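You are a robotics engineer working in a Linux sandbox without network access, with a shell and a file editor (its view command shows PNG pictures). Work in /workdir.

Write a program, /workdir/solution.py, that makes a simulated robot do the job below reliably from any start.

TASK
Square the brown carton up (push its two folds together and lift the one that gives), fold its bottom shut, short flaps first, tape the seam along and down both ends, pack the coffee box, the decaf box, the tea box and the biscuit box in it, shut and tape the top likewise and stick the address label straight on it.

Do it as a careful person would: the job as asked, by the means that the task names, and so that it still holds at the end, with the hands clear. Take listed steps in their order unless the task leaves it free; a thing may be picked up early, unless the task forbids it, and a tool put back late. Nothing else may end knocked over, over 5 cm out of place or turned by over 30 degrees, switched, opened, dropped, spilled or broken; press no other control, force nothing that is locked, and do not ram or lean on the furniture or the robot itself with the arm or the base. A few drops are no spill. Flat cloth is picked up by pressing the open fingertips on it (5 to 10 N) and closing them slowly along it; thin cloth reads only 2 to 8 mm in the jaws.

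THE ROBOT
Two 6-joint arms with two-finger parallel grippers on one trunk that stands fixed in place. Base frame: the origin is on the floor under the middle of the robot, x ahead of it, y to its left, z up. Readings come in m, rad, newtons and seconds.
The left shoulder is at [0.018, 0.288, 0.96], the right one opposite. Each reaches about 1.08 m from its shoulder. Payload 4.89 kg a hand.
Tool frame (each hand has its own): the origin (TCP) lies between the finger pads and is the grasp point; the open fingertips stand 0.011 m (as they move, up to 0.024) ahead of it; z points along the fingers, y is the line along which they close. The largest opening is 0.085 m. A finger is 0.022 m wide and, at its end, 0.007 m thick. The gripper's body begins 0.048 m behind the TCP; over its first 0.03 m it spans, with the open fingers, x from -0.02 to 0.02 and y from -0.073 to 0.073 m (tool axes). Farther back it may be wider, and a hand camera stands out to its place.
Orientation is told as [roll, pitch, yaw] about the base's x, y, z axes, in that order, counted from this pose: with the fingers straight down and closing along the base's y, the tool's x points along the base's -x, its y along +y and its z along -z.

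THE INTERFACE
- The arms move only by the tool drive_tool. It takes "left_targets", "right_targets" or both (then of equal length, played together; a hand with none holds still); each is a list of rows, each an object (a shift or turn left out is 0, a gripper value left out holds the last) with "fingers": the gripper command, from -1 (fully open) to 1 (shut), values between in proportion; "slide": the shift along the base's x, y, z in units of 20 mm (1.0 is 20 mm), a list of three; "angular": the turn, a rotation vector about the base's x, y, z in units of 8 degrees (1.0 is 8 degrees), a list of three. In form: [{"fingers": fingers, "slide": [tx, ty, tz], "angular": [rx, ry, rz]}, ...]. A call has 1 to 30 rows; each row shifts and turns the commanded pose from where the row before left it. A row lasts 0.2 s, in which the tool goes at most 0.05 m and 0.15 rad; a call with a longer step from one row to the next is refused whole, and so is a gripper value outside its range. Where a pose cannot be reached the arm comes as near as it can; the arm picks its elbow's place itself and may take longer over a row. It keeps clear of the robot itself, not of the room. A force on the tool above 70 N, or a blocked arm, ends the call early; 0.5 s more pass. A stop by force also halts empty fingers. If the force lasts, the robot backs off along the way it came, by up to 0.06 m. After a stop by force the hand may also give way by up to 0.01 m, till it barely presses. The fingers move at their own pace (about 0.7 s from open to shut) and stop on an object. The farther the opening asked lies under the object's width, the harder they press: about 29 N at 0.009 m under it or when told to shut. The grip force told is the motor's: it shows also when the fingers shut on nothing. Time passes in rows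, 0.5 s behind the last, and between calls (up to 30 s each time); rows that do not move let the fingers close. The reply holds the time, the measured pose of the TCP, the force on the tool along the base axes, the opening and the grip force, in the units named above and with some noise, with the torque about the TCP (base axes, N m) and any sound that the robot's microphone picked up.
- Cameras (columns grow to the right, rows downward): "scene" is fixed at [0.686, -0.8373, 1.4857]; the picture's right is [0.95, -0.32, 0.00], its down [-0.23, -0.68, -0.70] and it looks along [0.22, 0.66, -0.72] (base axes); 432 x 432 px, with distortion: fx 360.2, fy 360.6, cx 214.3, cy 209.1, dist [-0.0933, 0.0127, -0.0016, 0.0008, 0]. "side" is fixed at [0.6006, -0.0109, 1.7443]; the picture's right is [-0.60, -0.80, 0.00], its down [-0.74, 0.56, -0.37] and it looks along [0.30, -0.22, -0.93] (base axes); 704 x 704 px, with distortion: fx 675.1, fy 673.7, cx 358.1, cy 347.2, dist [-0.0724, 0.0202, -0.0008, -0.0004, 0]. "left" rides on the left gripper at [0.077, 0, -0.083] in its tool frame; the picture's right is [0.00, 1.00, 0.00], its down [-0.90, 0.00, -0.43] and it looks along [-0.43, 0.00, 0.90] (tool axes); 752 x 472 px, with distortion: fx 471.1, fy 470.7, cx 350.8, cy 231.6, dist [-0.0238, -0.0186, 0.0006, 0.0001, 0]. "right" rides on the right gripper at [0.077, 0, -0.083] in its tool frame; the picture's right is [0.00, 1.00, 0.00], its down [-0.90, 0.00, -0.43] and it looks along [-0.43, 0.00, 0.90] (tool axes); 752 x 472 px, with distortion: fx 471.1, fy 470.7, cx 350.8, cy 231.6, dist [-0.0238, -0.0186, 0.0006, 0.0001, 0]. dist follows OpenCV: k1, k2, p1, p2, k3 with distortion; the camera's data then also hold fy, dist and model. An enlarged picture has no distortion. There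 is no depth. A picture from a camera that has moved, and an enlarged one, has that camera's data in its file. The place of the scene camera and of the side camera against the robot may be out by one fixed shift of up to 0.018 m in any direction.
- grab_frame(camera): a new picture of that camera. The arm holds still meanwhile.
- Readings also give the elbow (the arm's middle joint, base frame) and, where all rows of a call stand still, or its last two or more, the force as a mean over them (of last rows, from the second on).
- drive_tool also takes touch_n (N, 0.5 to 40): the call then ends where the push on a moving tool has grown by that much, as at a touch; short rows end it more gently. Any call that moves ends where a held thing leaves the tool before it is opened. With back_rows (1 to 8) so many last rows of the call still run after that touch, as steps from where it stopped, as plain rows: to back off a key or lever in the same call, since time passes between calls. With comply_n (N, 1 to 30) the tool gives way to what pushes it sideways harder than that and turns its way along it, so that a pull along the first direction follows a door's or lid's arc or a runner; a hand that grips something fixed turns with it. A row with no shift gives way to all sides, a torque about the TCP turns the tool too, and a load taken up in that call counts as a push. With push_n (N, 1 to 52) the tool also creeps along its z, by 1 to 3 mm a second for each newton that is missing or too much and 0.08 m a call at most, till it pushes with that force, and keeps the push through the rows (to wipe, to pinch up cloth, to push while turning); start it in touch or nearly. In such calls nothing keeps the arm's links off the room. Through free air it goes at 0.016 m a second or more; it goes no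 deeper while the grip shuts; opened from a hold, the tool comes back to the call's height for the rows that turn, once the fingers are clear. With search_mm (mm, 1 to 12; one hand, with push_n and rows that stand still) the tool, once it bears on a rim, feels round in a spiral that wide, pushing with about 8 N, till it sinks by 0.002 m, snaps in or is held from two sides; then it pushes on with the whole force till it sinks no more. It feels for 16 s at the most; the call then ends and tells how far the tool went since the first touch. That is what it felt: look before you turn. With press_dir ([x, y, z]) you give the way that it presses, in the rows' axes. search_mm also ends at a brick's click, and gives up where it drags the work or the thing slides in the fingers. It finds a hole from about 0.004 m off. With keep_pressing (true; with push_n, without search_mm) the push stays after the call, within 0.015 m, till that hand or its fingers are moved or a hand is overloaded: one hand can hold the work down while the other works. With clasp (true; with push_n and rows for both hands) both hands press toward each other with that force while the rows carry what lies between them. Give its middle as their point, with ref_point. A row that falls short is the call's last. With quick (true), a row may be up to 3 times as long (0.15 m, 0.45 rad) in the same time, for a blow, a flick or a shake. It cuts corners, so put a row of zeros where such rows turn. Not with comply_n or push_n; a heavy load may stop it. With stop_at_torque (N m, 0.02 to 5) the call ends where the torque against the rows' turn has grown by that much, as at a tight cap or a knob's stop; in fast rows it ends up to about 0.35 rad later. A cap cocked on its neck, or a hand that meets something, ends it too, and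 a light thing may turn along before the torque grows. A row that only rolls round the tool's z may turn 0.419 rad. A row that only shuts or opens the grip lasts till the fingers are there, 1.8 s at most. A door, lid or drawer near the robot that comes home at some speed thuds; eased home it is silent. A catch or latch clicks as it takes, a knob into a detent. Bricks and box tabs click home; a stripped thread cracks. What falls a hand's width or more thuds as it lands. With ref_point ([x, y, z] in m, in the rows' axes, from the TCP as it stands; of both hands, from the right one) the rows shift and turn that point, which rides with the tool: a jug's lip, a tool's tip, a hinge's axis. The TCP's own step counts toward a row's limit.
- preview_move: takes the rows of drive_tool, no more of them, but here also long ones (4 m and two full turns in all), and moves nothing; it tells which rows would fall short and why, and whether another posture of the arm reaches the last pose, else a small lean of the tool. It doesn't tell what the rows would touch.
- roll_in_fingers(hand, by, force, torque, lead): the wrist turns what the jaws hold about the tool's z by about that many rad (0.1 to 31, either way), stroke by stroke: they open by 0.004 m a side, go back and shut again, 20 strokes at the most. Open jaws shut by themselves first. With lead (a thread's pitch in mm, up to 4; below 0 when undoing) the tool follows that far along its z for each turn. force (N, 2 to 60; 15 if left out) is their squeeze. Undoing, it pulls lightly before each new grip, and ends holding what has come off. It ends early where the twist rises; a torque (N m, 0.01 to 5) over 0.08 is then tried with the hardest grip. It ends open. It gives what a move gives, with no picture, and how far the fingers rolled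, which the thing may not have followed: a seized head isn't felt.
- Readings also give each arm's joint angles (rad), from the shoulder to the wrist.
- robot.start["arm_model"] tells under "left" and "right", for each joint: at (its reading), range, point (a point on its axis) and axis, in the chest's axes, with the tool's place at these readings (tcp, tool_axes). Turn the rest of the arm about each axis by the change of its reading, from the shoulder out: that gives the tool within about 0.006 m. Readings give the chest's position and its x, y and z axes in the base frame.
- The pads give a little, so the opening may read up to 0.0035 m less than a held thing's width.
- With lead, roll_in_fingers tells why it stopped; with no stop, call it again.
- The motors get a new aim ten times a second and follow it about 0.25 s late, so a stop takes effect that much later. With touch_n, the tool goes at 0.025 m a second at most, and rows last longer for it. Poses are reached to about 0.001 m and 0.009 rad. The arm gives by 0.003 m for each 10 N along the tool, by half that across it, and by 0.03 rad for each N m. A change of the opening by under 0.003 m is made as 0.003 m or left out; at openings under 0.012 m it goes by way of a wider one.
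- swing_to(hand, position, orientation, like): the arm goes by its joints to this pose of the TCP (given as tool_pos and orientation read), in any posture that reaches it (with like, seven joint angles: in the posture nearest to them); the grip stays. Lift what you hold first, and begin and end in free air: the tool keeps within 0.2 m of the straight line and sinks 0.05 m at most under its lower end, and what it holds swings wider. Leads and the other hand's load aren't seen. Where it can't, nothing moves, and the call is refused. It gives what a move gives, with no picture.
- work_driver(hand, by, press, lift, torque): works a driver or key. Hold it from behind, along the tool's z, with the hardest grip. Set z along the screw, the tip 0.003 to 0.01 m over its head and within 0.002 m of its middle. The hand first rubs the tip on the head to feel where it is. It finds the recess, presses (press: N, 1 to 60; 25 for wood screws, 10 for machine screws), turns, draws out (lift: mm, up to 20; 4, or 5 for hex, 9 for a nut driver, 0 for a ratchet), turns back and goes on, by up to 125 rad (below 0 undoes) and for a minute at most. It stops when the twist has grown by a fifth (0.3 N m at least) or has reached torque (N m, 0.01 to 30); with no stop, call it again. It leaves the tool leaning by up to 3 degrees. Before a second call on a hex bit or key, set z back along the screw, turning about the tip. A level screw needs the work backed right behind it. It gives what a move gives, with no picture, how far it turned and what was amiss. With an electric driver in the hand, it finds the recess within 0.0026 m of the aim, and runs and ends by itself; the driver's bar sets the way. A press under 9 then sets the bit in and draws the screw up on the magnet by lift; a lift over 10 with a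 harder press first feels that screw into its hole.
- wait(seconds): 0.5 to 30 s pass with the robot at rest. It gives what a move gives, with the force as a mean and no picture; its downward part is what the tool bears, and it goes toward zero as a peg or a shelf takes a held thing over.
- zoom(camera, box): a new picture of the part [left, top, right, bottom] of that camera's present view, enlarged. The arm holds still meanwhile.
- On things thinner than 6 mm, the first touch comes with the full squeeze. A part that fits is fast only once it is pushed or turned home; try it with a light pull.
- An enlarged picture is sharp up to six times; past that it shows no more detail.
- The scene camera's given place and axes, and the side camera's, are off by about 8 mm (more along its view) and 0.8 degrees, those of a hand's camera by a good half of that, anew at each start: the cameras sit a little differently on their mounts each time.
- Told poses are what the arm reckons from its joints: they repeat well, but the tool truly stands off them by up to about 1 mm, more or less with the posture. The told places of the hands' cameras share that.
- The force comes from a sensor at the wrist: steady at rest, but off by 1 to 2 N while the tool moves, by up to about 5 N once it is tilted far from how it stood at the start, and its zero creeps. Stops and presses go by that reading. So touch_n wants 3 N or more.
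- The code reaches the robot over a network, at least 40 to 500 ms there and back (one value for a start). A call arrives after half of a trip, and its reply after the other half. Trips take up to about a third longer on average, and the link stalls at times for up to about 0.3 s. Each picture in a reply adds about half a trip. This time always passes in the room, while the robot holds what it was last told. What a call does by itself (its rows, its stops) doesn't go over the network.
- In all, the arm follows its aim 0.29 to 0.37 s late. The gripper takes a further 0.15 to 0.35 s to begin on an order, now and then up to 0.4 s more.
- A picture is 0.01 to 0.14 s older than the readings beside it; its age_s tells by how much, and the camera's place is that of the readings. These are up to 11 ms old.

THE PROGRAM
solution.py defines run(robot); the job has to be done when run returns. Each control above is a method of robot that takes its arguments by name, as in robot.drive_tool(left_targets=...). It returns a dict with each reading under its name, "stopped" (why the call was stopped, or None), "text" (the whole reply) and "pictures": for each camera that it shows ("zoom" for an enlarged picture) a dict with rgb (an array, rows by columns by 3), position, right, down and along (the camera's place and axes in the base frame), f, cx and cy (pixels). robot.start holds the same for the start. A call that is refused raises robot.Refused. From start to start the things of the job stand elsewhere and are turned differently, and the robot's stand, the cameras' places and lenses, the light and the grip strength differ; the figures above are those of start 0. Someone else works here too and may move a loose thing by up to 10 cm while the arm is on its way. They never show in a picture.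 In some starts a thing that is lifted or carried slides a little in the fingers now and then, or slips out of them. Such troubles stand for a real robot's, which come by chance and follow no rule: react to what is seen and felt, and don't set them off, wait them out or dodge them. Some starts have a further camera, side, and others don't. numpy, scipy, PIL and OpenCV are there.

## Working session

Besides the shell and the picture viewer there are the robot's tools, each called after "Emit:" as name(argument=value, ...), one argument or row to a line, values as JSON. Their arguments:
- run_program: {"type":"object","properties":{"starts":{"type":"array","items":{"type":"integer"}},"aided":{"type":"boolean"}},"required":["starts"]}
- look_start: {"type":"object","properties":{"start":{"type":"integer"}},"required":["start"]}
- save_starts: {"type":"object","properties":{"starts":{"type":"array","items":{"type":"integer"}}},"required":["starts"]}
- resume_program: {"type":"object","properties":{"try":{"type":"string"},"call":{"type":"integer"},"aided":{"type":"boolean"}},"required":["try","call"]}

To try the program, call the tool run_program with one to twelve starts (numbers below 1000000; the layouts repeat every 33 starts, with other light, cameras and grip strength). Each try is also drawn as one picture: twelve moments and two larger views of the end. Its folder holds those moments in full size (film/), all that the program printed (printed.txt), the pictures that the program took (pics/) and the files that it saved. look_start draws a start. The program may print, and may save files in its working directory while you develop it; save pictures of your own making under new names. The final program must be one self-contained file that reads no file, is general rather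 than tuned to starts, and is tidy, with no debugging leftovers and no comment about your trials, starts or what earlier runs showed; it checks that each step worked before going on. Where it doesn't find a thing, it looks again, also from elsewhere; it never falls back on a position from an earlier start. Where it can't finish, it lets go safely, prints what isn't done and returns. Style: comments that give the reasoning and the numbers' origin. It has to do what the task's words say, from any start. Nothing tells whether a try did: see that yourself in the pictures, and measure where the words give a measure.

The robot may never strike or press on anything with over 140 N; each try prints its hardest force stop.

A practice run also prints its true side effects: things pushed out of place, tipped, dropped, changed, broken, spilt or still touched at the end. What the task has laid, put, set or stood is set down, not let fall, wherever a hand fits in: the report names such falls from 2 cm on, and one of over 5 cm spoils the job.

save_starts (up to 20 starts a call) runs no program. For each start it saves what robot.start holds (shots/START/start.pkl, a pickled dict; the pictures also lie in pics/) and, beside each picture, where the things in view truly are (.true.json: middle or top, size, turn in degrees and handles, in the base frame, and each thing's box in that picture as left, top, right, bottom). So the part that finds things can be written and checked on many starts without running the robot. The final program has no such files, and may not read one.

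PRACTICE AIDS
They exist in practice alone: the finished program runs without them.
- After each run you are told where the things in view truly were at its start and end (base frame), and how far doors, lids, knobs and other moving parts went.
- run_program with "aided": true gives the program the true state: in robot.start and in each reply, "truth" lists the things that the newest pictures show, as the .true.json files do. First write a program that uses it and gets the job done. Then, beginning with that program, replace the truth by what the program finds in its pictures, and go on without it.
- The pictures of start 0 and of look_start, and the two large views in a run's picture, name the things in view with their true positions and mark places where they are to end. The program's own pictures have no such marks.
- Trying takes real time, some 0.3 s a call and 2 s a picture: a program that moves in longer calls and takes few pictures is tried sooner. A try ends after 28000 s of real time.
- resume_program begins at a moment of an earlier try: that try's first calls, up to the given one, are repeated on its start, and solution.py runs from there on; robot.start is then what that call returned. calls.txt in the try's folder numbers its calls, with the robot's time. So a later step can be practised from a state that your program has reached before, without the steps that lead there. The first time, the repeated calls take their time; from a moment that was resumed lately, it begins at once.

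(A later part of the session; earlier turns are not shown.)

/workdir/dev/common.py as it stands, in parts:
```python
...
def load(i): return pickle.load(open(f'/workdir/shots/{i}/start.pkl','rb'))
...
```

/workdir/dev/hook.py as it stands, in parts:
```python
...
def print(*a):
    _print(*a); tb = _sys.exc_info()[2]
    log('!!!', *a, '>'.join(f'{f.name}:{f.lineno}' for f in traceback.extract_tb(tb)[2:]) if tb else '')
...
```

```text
truly, parts that move: brown carton back bottom flap turns from 90 (shut) to 0 (open) degrees: 0 at the start, -0.6 to 90.3 on the way, 90 at the end; brown carton back wall turns from 90 (shut) to 0 (open) degrees: 178 at the start, 67 to 178 on the way, 91.1 at the end; brown carton front bottom flap turns from 90 (shut) to 0 (open) degrees: 0 at the start, -0.1 to 90.3 on the way, 90 at the end; brown carton left bottom flap turns from 90 (shut) to 0 (open) degrees: 0 at the start, 0 to 126.7 on the way, 89.7 at the end; brown carton back top flap turns from 90 (shut) to 0 (open) degrees: 0 at the start, 0 to 90.3 on the way, 90.1 at the end; brown carton left wall turns from 90 (shut) to 0 (open) degrees: 2 at the start, 2 to 113 on the way, 88.9 at the end; brown carton front top flap turns from 90 (shut) to 0 (open) degrees: 0 at the start, -0.6 to 90.3 on the way, 90.1 at the end; brown carton left top flap turns from 90 (shut) to 0 (open) degrees: 0 at the start, 0 to 90 on the way, 89.8 at the end
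All steps are done.

start 65: the program ran to its end; ended at 1395 s after 526 calls; force stops 0; side effects: none; picture: runs/048_start65/film.png
truly, at the start (base frame, m): brown carton middle [0.724, -0.235, 0.742], turned -79.0 degrees; coffee box middle [0.917, 0.077, 0.761], turned -87.0 degrees; brown carton inside top [0.68, -0.243, 0.818], turned -79.0 degrees; decaf box middle [0.731, 0.104, 0.761], turned 114.0 degrees; tea box middle [0.904, -0.082, 0.76], turned 56.0 degrees; biscuit box middle [0.732, -0.044, 0.759], turned 60.0 degrees; address label middle [1.036, -0.046, 0.815], turned -111.0 degrees; brown carton left bottom flap middle [0.633, -0.217, 0.748], turned to 0.0 degrees (shut 90.0, open 0.0); brown carton front bottom flap middle [0.636, -0.252, 0.742], turned to 0.0 degrees (shut 90.0, open 0.0); brown carton back bottom flap middle [0.666, -0.399, 0.751], turned to 0.0 degrees (shut 90.0, open 0.0); brown carton left wall middle [0.717, -0.2, 0.748], turned to 2.0 degrees (shut 90.0, open 0.0); brown carton back wall middle [0.753, -0.382, 0.751], turned to 178.0 degrees (shut 90.0, open 0.0); brown carton left top flap middle [0.8, -0.183, 0.748], turned to 0.0 degrees (shut 90.0, open 0.0); brown carton front top flap middle [0.811, -0.217, 0.742], turned to 0.0 degrees (shut 90.0, open 0.0); brown carton back top flap middle [0.84, -0.364, 0.751], turned to 0.0 degrees (shut 90.0, open 0.0)
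truly, at the end (base frame, m): brown carton middle [0.803, -0.1, 0.792], turned -70.0 degrees; coffee box middle [0.714, -0.085, 0.768], turned 109.0 degrees; brown carton inside top [0.731, -0.126, 0.748], turned -70.0 degrees; decaf box middle [0.748, -0.172, 0.768], turned 110.0 degrees; tea box middle [0.717, -0.087, 0.809], turned 110.0 degrees; biscuit box middle [0.747, -0.172, 0.808], turned -71.0 degrees; address label middle [1.036, -0.046, 0.815], turned -111.0 degrees; red tape gun middle [1.088, -0.475, 0.769], turned -53.0 degrees; brown carton right wall middle [0.77, -0.233, 0.792], turned to 89.0 degrees (shut 90.0, open 0.0); brown carton right top flap middle [0.756, -0.197, 0.841], turned to 87.2 degrees (shut 90.0, open 0.0); leaflet middle [1.264, -0.384, 0.873], turned -86.0 degrees; brown carton front top flap middle [0.78, -0.109, 0.872], turned to 41.5 degrees (shut 90.0, open 0.0); brown carton right bottom flap middle [0.756, -0.197, 0.745], turned to 89.7 degrees (shut 90.0, open 0.0); brown carton back top flap middle [0.684, -0.146, 0.871], turned to 43.1 degrees (shut 90.0, open 0.0)
truly, parts that move: brown carton left bottom flap turns from 90 (shut) to 0 (open) degrees: 0 at the start, 0 to 124.8 on the way, 89.7 at the end; brown carton front bottom flap turns from 90 (shut) to 0 (open) degrees: 0 at the start, 0 to 90.3 on the way, 90 at the end; brown carton back bottom flap turns from 90 (shut) to 0 (open) degrees: 0 at the start, -0.5 to 90.3 on the way, 90 at the end; brown carton left wall turns from 90 (shut) to 0 (open) degrees: 2 at the start, 2 to 109.2 on the way, 89 at the end; brown carton back wall turns from 90 (shut) to 0 (open) degrees: 178 at the start, 70.8 to 178 on the way, 91 at the end; brown carton left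 top flap turns from 90 (shut) to 0 (open) degrees: 0 at the start, 0 to 89.5 on the way, 87 at the end; brown carton front top flap turns from 90 (shut) to 0 (open) degrees: 0 at the start, -0.5 to 84.6 on the way, 41.5 at the end; brown carton back top flap turns from 90 (shut) to 0 (open) degrees: 0 at the start, 0 to 88.2 on the way, 43.1 at the end
Could not find the things: the bench is not where it seemed to be.
Could not shut and tape the bottom: the right hand has lost what it carried.
Could not shut and tape the top: the right hand has lost what it carried.
Could not recover: the tape gun is out of reach.
Could not recover: the tape gun is out of reach.
Could not recover: the tape gun is out of reach.
Could not shut and tape the top: the tape gun is out of reach.
Could not recover: the tape gun is out of reach.
Could not recover: the tape gun is out of reach.
Could not recover: the tape gun is out of reach.
Could not shut and tape the top: the tape gun is out of reach.
Could not recover: the tape gun is out of reach.
Could not recover: the tape gun is out of reach.
Could not recover: the tape gun is out of reach.
Could not shut and tape the top: the tape gun is out of reach.
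Could not recover: the tape gun is out of reach.
Could not recover: the tape gun is out of reach.
Could not recover: the tape gun is out of reach.
Could not shut and tape the top: the tape gun is out of reach.
Could not recover: the tape gun is out of reach.
Could not recover: the tape gun is out of reach.
Could not recover: the tape gun is out of reach.
Could not shut and tape the top: the tape gun is out of reach.
Could not recover: the tape gun is out of reach.
Could not recover: the tape gun is out of reach.
Could not recover: the tape gun is out of reach.
Could not shut and tape the top: the tape gun is out of reach.
Could not recover: the tape gun is out of reach.
Could not recover: the tape gun is out of reach.
Could not recover: the tape gun is out of reach.
Not done: shut and tape the top; stick the label on.
```

```bash
cd /workdir
for r in 59 65 46 41; do echo "## $r"; grep -n -B3 -A1 '!!!' runs/048_start$r/log.txt | cut -c1-230 | head -$([ $r = 65 ] && echo 34 || echo 16); done
```

```text
## 59
140-[119] t339 seal>take_gun:1558 R[642 -720 773]e[0 0 1]F[-0 0 -0]w50.0
141-[120] t340 take>grip:333 R[642 -720 773]e[0 0 0]F[0 0 0]w22.0
142-[121] t344 seal>take_gun:1561 R[655 -760 796]e[1 4 -188]F[-0 -2 -5]w22.0T[11 25 -14] >> the right forearm leant on something, up to 55 N; stopped in row 14 (right hand): the arm was blocked (forearm
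143:!!! Could not shut and tape the bottom: stopped in row 14 (right hand): the arm was blocked (forearm on something outside); the commanded pose is now the measured one. <lambda>:1789>seal:1677>take_gun:1561>follow:320
144-[122] t347 recover>let_go:1802 R[654 -760 918]e[-1 1 -28]F[-1 -3 -5]w22.0T[14 26 -15] >> the right forearm leant on something, up to 27 N; stopped in row 12 (right hand): the arm was blocked; the com
145:!!! Could not recover: stopped in row 12 (right hand): the arm was blocked; the commanded pose is now the measured one. let_go:1802>follow:320
146-[123] t350 recover>let_go:1802 R[653 -759 1070]e[0 -1 0]F[-1 -2 -6]w22.0T[19 23 -12] >> the right forearm leant on something, up to 22 N
147-[124] t355 put_gun_ba>travel:932 R[657 -762 985]e[0 -1 0]F[-1 -2 -4]w22.0T[20 13 11]
148-[125] t358 let_go>put_gun_ba:1569 R[656 -746 884]e[12 -29 101]F[-1 -3 -5]w22.0T[27 22 0] >> the right forearm leant on something, up to 85 N; hardest press of base, trunk or arm so far: 75 N; stopped in row 9 (right hand): the
149:!!! Could not recover: stopped in row 9 (right hand): the arm was blocked; the commanded pose is now the measured one. let_go:1805>put_gun_back:1569>follow:320
150-[126] t362 recover>let_go:1802 R[656 -745 1034]e[-1 1 -0]F[-1 -2 -6]w22.0T[32 21 -3] >> hardest press of base, trunk or arm so far: 75 N
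151-[127] t365 put_gun_ba>travel:932 R[657 -761 984]e[-0 0 -0]F[-1 -2 -4]w22.0T[26 11 20] >> hardest press of base, trunk or arm so far: 75 N
152-[128] t368 let_go>put_gun_ba:1569 R[656 -760 890]e[12 -43 108]F[-1 -3 -5]w22.0T[28 21 -2] >> the right forearm leant on something, up to 57 N; hardest press of base, trunk or arm so far: 75 N; stopped in row 8 (right hand): th
153:!!! Could not recover: stopped in row 8 (right hand): the arm was blocked; the commanded pose is now the measured one. let_go:1805>put_gun_back:1569>follow:320
154:!!! Not done: shut and tape the bottom; lay it on its side; stand it upright; pack the boxes; shut and tape the top; stick the label on. 
155-=== finished at call 128 real 413
## 65
25-[15] t46 survey>travel:932 L[813 -31 824]e[1 -0 0]F[-0 0 1]w0.0
26-[16] t48 survey>feel:338 L[812 -31 801]e[0 -0 67]F[-0 -0 2]w0.0 >> TOUCH
27-[17] t49 prepare>survey:977 L[812 -31 843]e[-1 0 -1]F[-0 -0 0]w0.0
28:!!! Could not find the things: the bench is not where it seemed to be. prepare:1783>survey:979
29-[18] t52 recover>let_go:1802 L[811 -30 1019]e[1 0 0]F[-0 -0 0]w0.0
--
203-[171] t470 lay_tape>drive:1609 L[774 -7 939]e[1 1 9]F[-0 1 17]w0.0 R[716 -89 1173]e[-0 -1 -0]F[2 2 -4]w22.1T[1 18 -13] >> heard: snap
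204-[172] t471 seal>lay_tape:1659 L[773 -8 970]e[0 -0 -0]F[1 -0 -3]w0.0
205-[173] t478 put_gun_ba>travel:932 R[910 -549 984]e[-0 -1 -1]F[3 2 0]w0.0T[-19 20 10] >> heard: thud; stopped in row 30 (right hand): the held thing left the tool
206:!!! Could not shut and tape the bottom: the right hand has lost what it carried. <lambda>:1789>seal:1680>put_gun_back:1568>travel:932>follow:310>_send:411
207-[174] t481 recover>let_go:1802 L[780 12 1132]e[-0 -0 -0]F[0 1 -2]w0.0
--
444-[381] t1020 take>grip:333 R[903 -644 772]e[-0 1 -0]F[0 0 0]w22.1
445-[382] t1026 seal>take_gun:1561 R[911 -547 986]e[-0 1 2]F[2 1 -0]w24.4T[-7 11 9]
446-[383] t1026 lay_tape>travel:932 R[912 -546 984]e[116 -249 6]F[2 1 0]w0.0T[-14 12 4] >> heard: thud; stopped in row 1 (right hand): the held thing left the tool;
447:!!! Could not shut and tape the top: the right hand has lost what it carried. <lambda>:1792>seal:1678>lay_tape:1617>travel:932>follow:310>_send:411
448-[384] t1030 recover>let_go:1802 R[895 -564 1143]e[-0 -0 -0]F[2 2 -1]w0.0
--
454-[389] t1044 look>travel:932 R[948 -461 996]e[-1 0 -1]F[-0 0 -0]w84.9
455-[390] PIC right take_gun>look:956
456-   find gun (1.025 -0.416 306.5) err 2,1,-0.5 0.95 
457:!!! Could not recover: the tape gun is out of reach. take_gun:1555
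458-[391] t1048 recover>let_go:1802 R[942 -460 1171]e[-1 -1 -0]F[0 1 -0]w84.9
--
461-[394] t1057 look>travel:932 R[925 -459 1002]e[-0 -0 -0]F[-0 0 -0]w84.9
462-[395] PIC right take_gun>look:956
463-   find gun (1.024 -0.416 307.0) err 1,0,0.0 0.94 
464:!!! Could not recover: the tape gun is out of reach. take_gun:1555
465-[396] t1061 recover>let_go:1802 R[919 -458 1176]e[-1 -0 -0]F[-1 1 -0]w84.9
--
468-[399] t1070 look>travel:932 R[925 -460 1002]e[-0 -0 -0]F[-1 1 0]w84.9
469-[400] PIC right take_gun>look:956
470-   find gun (1.024 -0.416 306.5) err 1,0,-0.5 0.94 
471:!!! Could not recover: the tape gun is out of reach. take_gun:1555
## 46
234-[201] t590 pack>take_box:1103 L[690 231 780]e[0 -0 1]F[0 0 -0]w76.1
235-[202] t591 take>grip:333 L[690 231 781]e[0 -0 1]F[-0 0 0]w55.7
236-[203] t594 pack>take_box:1112 L[690 231 840]e[0 -0 1]F[0 -0 -1]w52.1T[1 1 -3] >> stopped in row 6 (left hand): the held thing left the tool; 
237:!!! Could not pack the boxes: the left hand has lost what it carried. pack:1256>take_box:1112>follow:310>_send:411
238-[204] t597 recover>let_go:1802 L[690 231 1015]e[0 0 -1]F[0 0 -1]w52.1
--
416-[350] t1035 lay_tape>drive:1609 L[775 -24 865]e[0 1 9]F[-4 -0 22]w0.0 R[711 -103 1100]e[-1 1 0]F[-2 0 -5]w22.1T[12 3 -8] >> heard: snap
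417-[351] t1037 seal>lay_tape:1659 L[775 -24 896]e[0 0 1]F[0 -2 -0]w0.0
418-[352] t1042 put_gun_ba>travel:932 R[900 -410 980]e[-0 148 -4]F[-2 0 1]w0.0T[-8 -3 -10] >> heard: thud; stopped in row 21 (right hand): the held thing left the tool
419:!!! Could not shut and tape the top: the right hand has lost what it carried. <lambda>:1792>seal:1680>put_gun_back:1568>travel:932>follow:310>_send:411
420-[353] t1045 recover>let_go:1802 L[784 -5 1058]e[0 -0 -1]F[-0 -2 -0]w0.0
--
437-[367] t1085 look>travel:932 R[633 -420 1213]e[-1 -0 -1]F[0 -0 -0]w84.7
438-[368] PIC right overview>look:956
439-   find gun (1.215 -0.478 14.0) err 17,-91,-51.0 0.63 
440:!!! Could not recover: the tape gun is out of reach. take_gun:1555
## 41
127-[107] t295 seal>take_gun:1558 R[751 -677 773]e[0 -1 0]F[-0 1 0]w50.0
128-[108] t297 take>grip:333 R[751 -677 773]e[0 -1 0]F[-0 1 0]w21.8
129-[109] t303 seal>take_gun:1561 R[755 -673 986]e[0 -1 1]F[-6 1 -2]w0.0T[14 -55 -64] >> stopped in row 23 (right hand): the held thing left the tool
130:!!! Could not shut and tape the bottom: the right hand has lost what it carried. <lambda>:1789>seal:1677>take_gun:1561>follow:310>_send:411
131-[110] t306 recover>let_go:1802 R[738 -690 1144]e[-0 -0 -0]F[-6 2 -2]w0.0
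--
442-[386] t1043 let_go:1802 R[659 -232 1209]e[-0 2 -0]F[-0 1 0]w85.1
443-[387] t1049 let_go>rest:937 L[481 420 1150]e[1 1 1]F[-0 -0 0]w12.9
444-[388] t1053 let_go>rest:937 R[480 -418 1150]e[-0 2 0]F[-0 1 0]w85.1
445:!!! All steps are done. 
446-=== finished at call 388 real 1323
```

View /workdir/runs/048_start59/film.png

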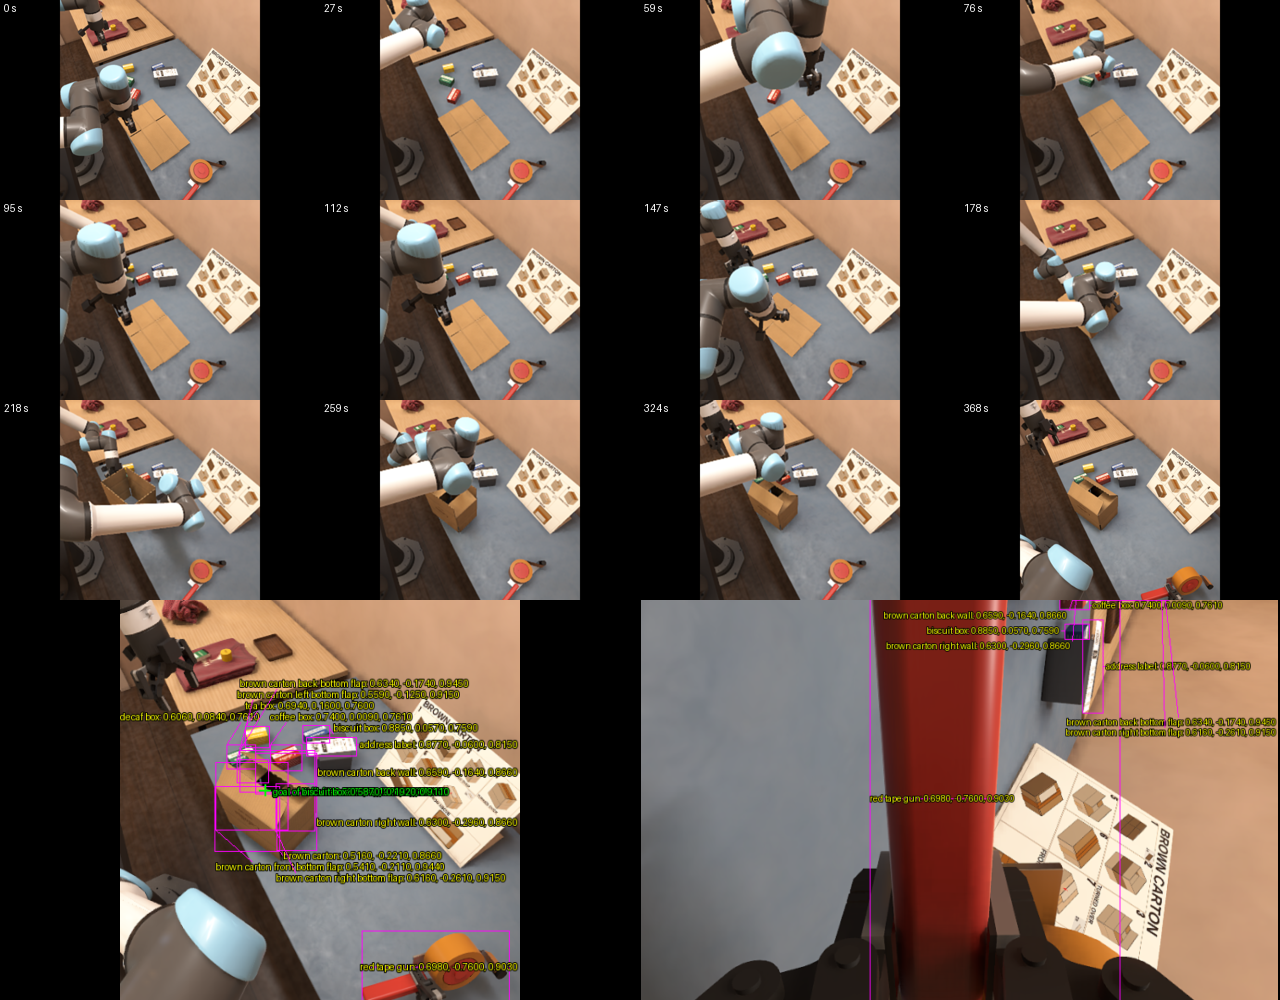

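```bash
cd /workdir; grep -l "leant" runs/04[478]_*/log.txt; for r in 41 65 46; do echo "## $r"; grep -E "find gun|lost what" runs/048_start$r/log.txt | cut -c1-90 | uniq | head -9; done; python3 - <<'E'
import pickle
for r in (46,):
    T=pickle.load(open(f'/workdir/runs/048_start{r}/truths.pkl','rb'))
    for k,v in T.items():
        if k>352 and k<372: print(k,v['cam'],{n:{a:b for a,b in t.items() if a in('centre','yaw','tilt','size')} for n,t in v['truth'].items() if 'gun' in n or 'leaflet' in n})
E
ls runs/048_start46/pics | tail -32 | grep png | tr '\n' ' '; cat dev/mont.py
```

```text
runs/047_start33/log.txt
runs/048_start59/log.txt
## 41
   find gun (0.708 -0.693 24.8) ? 0.94 
   find gun (0.708 -0.696 24.9) err 0,-1,0.9 0.97 
!!! Could not shut and tape the bottom: the right hand has lost what it carried. <lambda>:
   find gun (0.881 -0.584 320.1) err -2,-0,0.1 0.95 
   find gun (0.880 -0.584 320.2) err -2,-0,0.2 0.95 
   find gun (0.708 -0.693 25.0) err -1,0,0.0 0.97 
   find gun (0.713 -0.691 25.0) err -0,1,0.0 0.96 
## 65
   find gun (0.859 -0.669 26.8) ? 0.93 
   find gun (0.860 -0.667 27.0) ? 0.91 
   find gun (0.861 -0.672 27.0) err 1,0,0.0 0.95 
!!! Could not shut and tape the bottom: the right hand has lost what it carried. <lambda>:
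   find gun (0.992 -0.443 312.1) err 2,1,-0.9 0.95 
   find gun (0.993 -0.443 312.2) err 3,1,-0.8 0.95 
   find gun (0.860 -0.668 27.0) err 1,-0,0.0 0.94 
   find gun (0.861 -0.667 27.1) err 2,-1,0.1 0.95 
!!! Could not shut and tape the top: the right hand has lost what it carried. <lambda>:179
## 46
   find gun (0.853 -0.627 23.0) ? 0.93 
   find gun (0.853 -0.626 22.9) err 1,-1,0.9 0.96 
!!! Could not pack the boxes: the left hand has lost what it carried. pack:1256>take_box:1
   find gun (0.855 -0.626 23.5) err 1,-1,0.5 0.96 
!!! Could not shut and tape the top: the right hand has lost what it carried. <lambda>:179
   find gun (1.108 -0.630 307.0) ? -1.0 
   find gun (1.220 -0.479 8.0) ? 0.6 
   find gun (1.208 -0.473 7.1) err 10,-86,-57.9 0.33 
   find gun (1.215 -0.478 14.0) err 17,-91,-51.0 0.63 
358 right {}
360 left {}
362 right {}
364 right {'red tape gun': {'centre': [1.177, -0.472, 0.824], 'size': [0.307, 0.125, 0.058], 'yaw': -115.0, 'tilt': 128}, 'leaflet': {'centre': [1.253, -0.355, 0.873], 'size': [0.42, 0.193, 0.265], 'yaw': -85.0, 'tilt': 0}}
366 left {'red tape gun': {'centre': [1.177, -0.472, 0.824], 'size': [0.307, 0.125, 0.058], 'yaw': -115.0, 'tilt': 128}, 'leaflet': {'centre': [1.253, -0.355, 0.873], 'size': [0.42, 0.193, 0.265], 'yaw': -85.0, 'tilt': 0}}
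368 right {}
418_right.png 420_left.png 422_right.png 426_right.png 428_left.png 430_right.png 435_right.png 437_left.png 439_right.png 441_left.png 443_right.png 445_left.png 447_right.png 449_left.png 458_right.png 477_right.png import sys,glob,cv2,numpy as np,os
# usage: mont.py run cols cell [filter...]  -> /workdir/m.png
run=sys.argv[1]
if run=='last': run=sorted(glob.glob('/workdir/runs/*'),key=os.path.getmtime)[-1]
elif not os.path.isdir(run): run=glob.glob(f'/workdir/runs/{run}*')[0]
cols=int(sys.argv[2]); cell=int(sys.argv[3]); flt=sys.argv[4:]
fs=[f for f in sorted(glob.glob(run+'/pics/*.png')) if not os.path.basename(f).startswith('000')]
if flt==['film']: fs=sorted(glob.glob(run+'/film/*.png'))
elif flt:
    def ok(f):
        b=os.path.basename(f); n=int(b.split('_')[0])
        for x in flt:
            if '-' in x:
                a,c=x.split('-')
                if int(a)<=n<=int(c): return True
            elif x.isdigit():
                if int(x)==n: return True
            elif x in b: return True
        return False
    fs=[f for f in fs if ok(f)]
ims=[cv2.imread(f) for f in fs]
ch=int(cell*max(i.shape[0]/i.shape[1] for i in ims))
out=[]
for f,im in zip(fs,ims):
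    k=min(cell/im.shape[1],ch/im.shape[0]); im=cv2.resize(im,None,fx=k,fy=k,interpolation=cv2.INTER_AREA if k<1 else cv2.INTER_CUBIC)
    c=np.zeros((ch,cell,3),np.uint8); c[:im.shape[0],:im.shape[1]]=im[:ch,:cell]
    cv2.putText(c,os.path.basename(f)[:-4],(4,16),0,0.55,(0,255,255),2); out.append(c)
while len(out)%cols: out.append(out[0]*0)
cv2.imwrite('/workdir/m.png',np.vstack([np.hstack(out[i:i+cols]) for i in range(0,len(out),cols)]))
print(run,len(fs))
```

View /workdir/runs/048_start46/film.png

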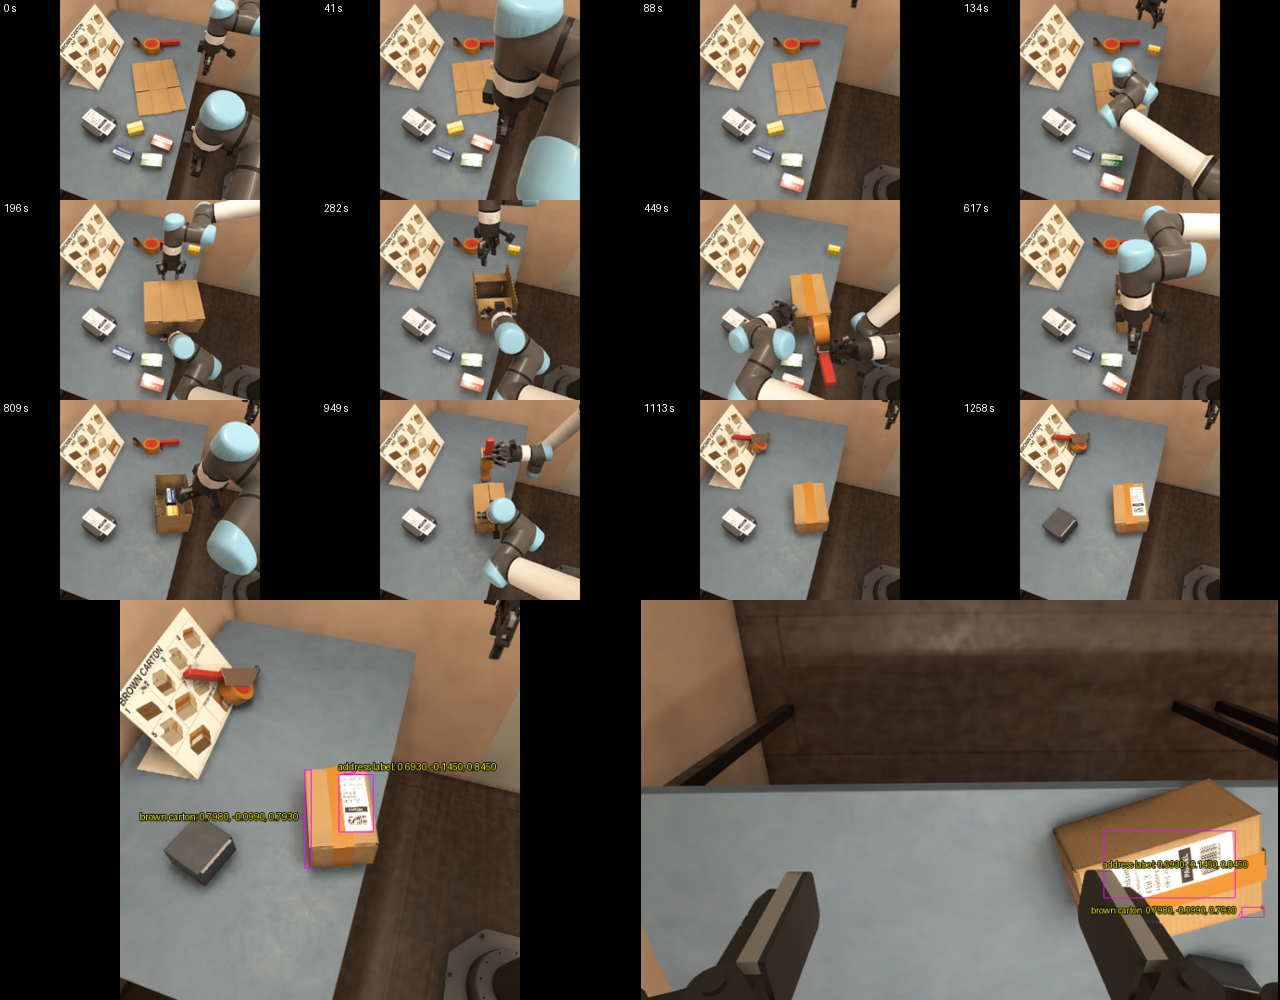

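```bash
cd /workdir && ls && wc -l src/*
```

```text
__pycache__
dev
m.png
m2.png
m_scene.png
m_side.png
m_top.png
pics
runs
shots
solution.py
src
src_v1
src_v2
src_v3
start0
   166 src/a_geometry.py
   298 src/b_arms.py
   373 src/c_eyes.py
  1016 src/d_job.py
  1853 total
```

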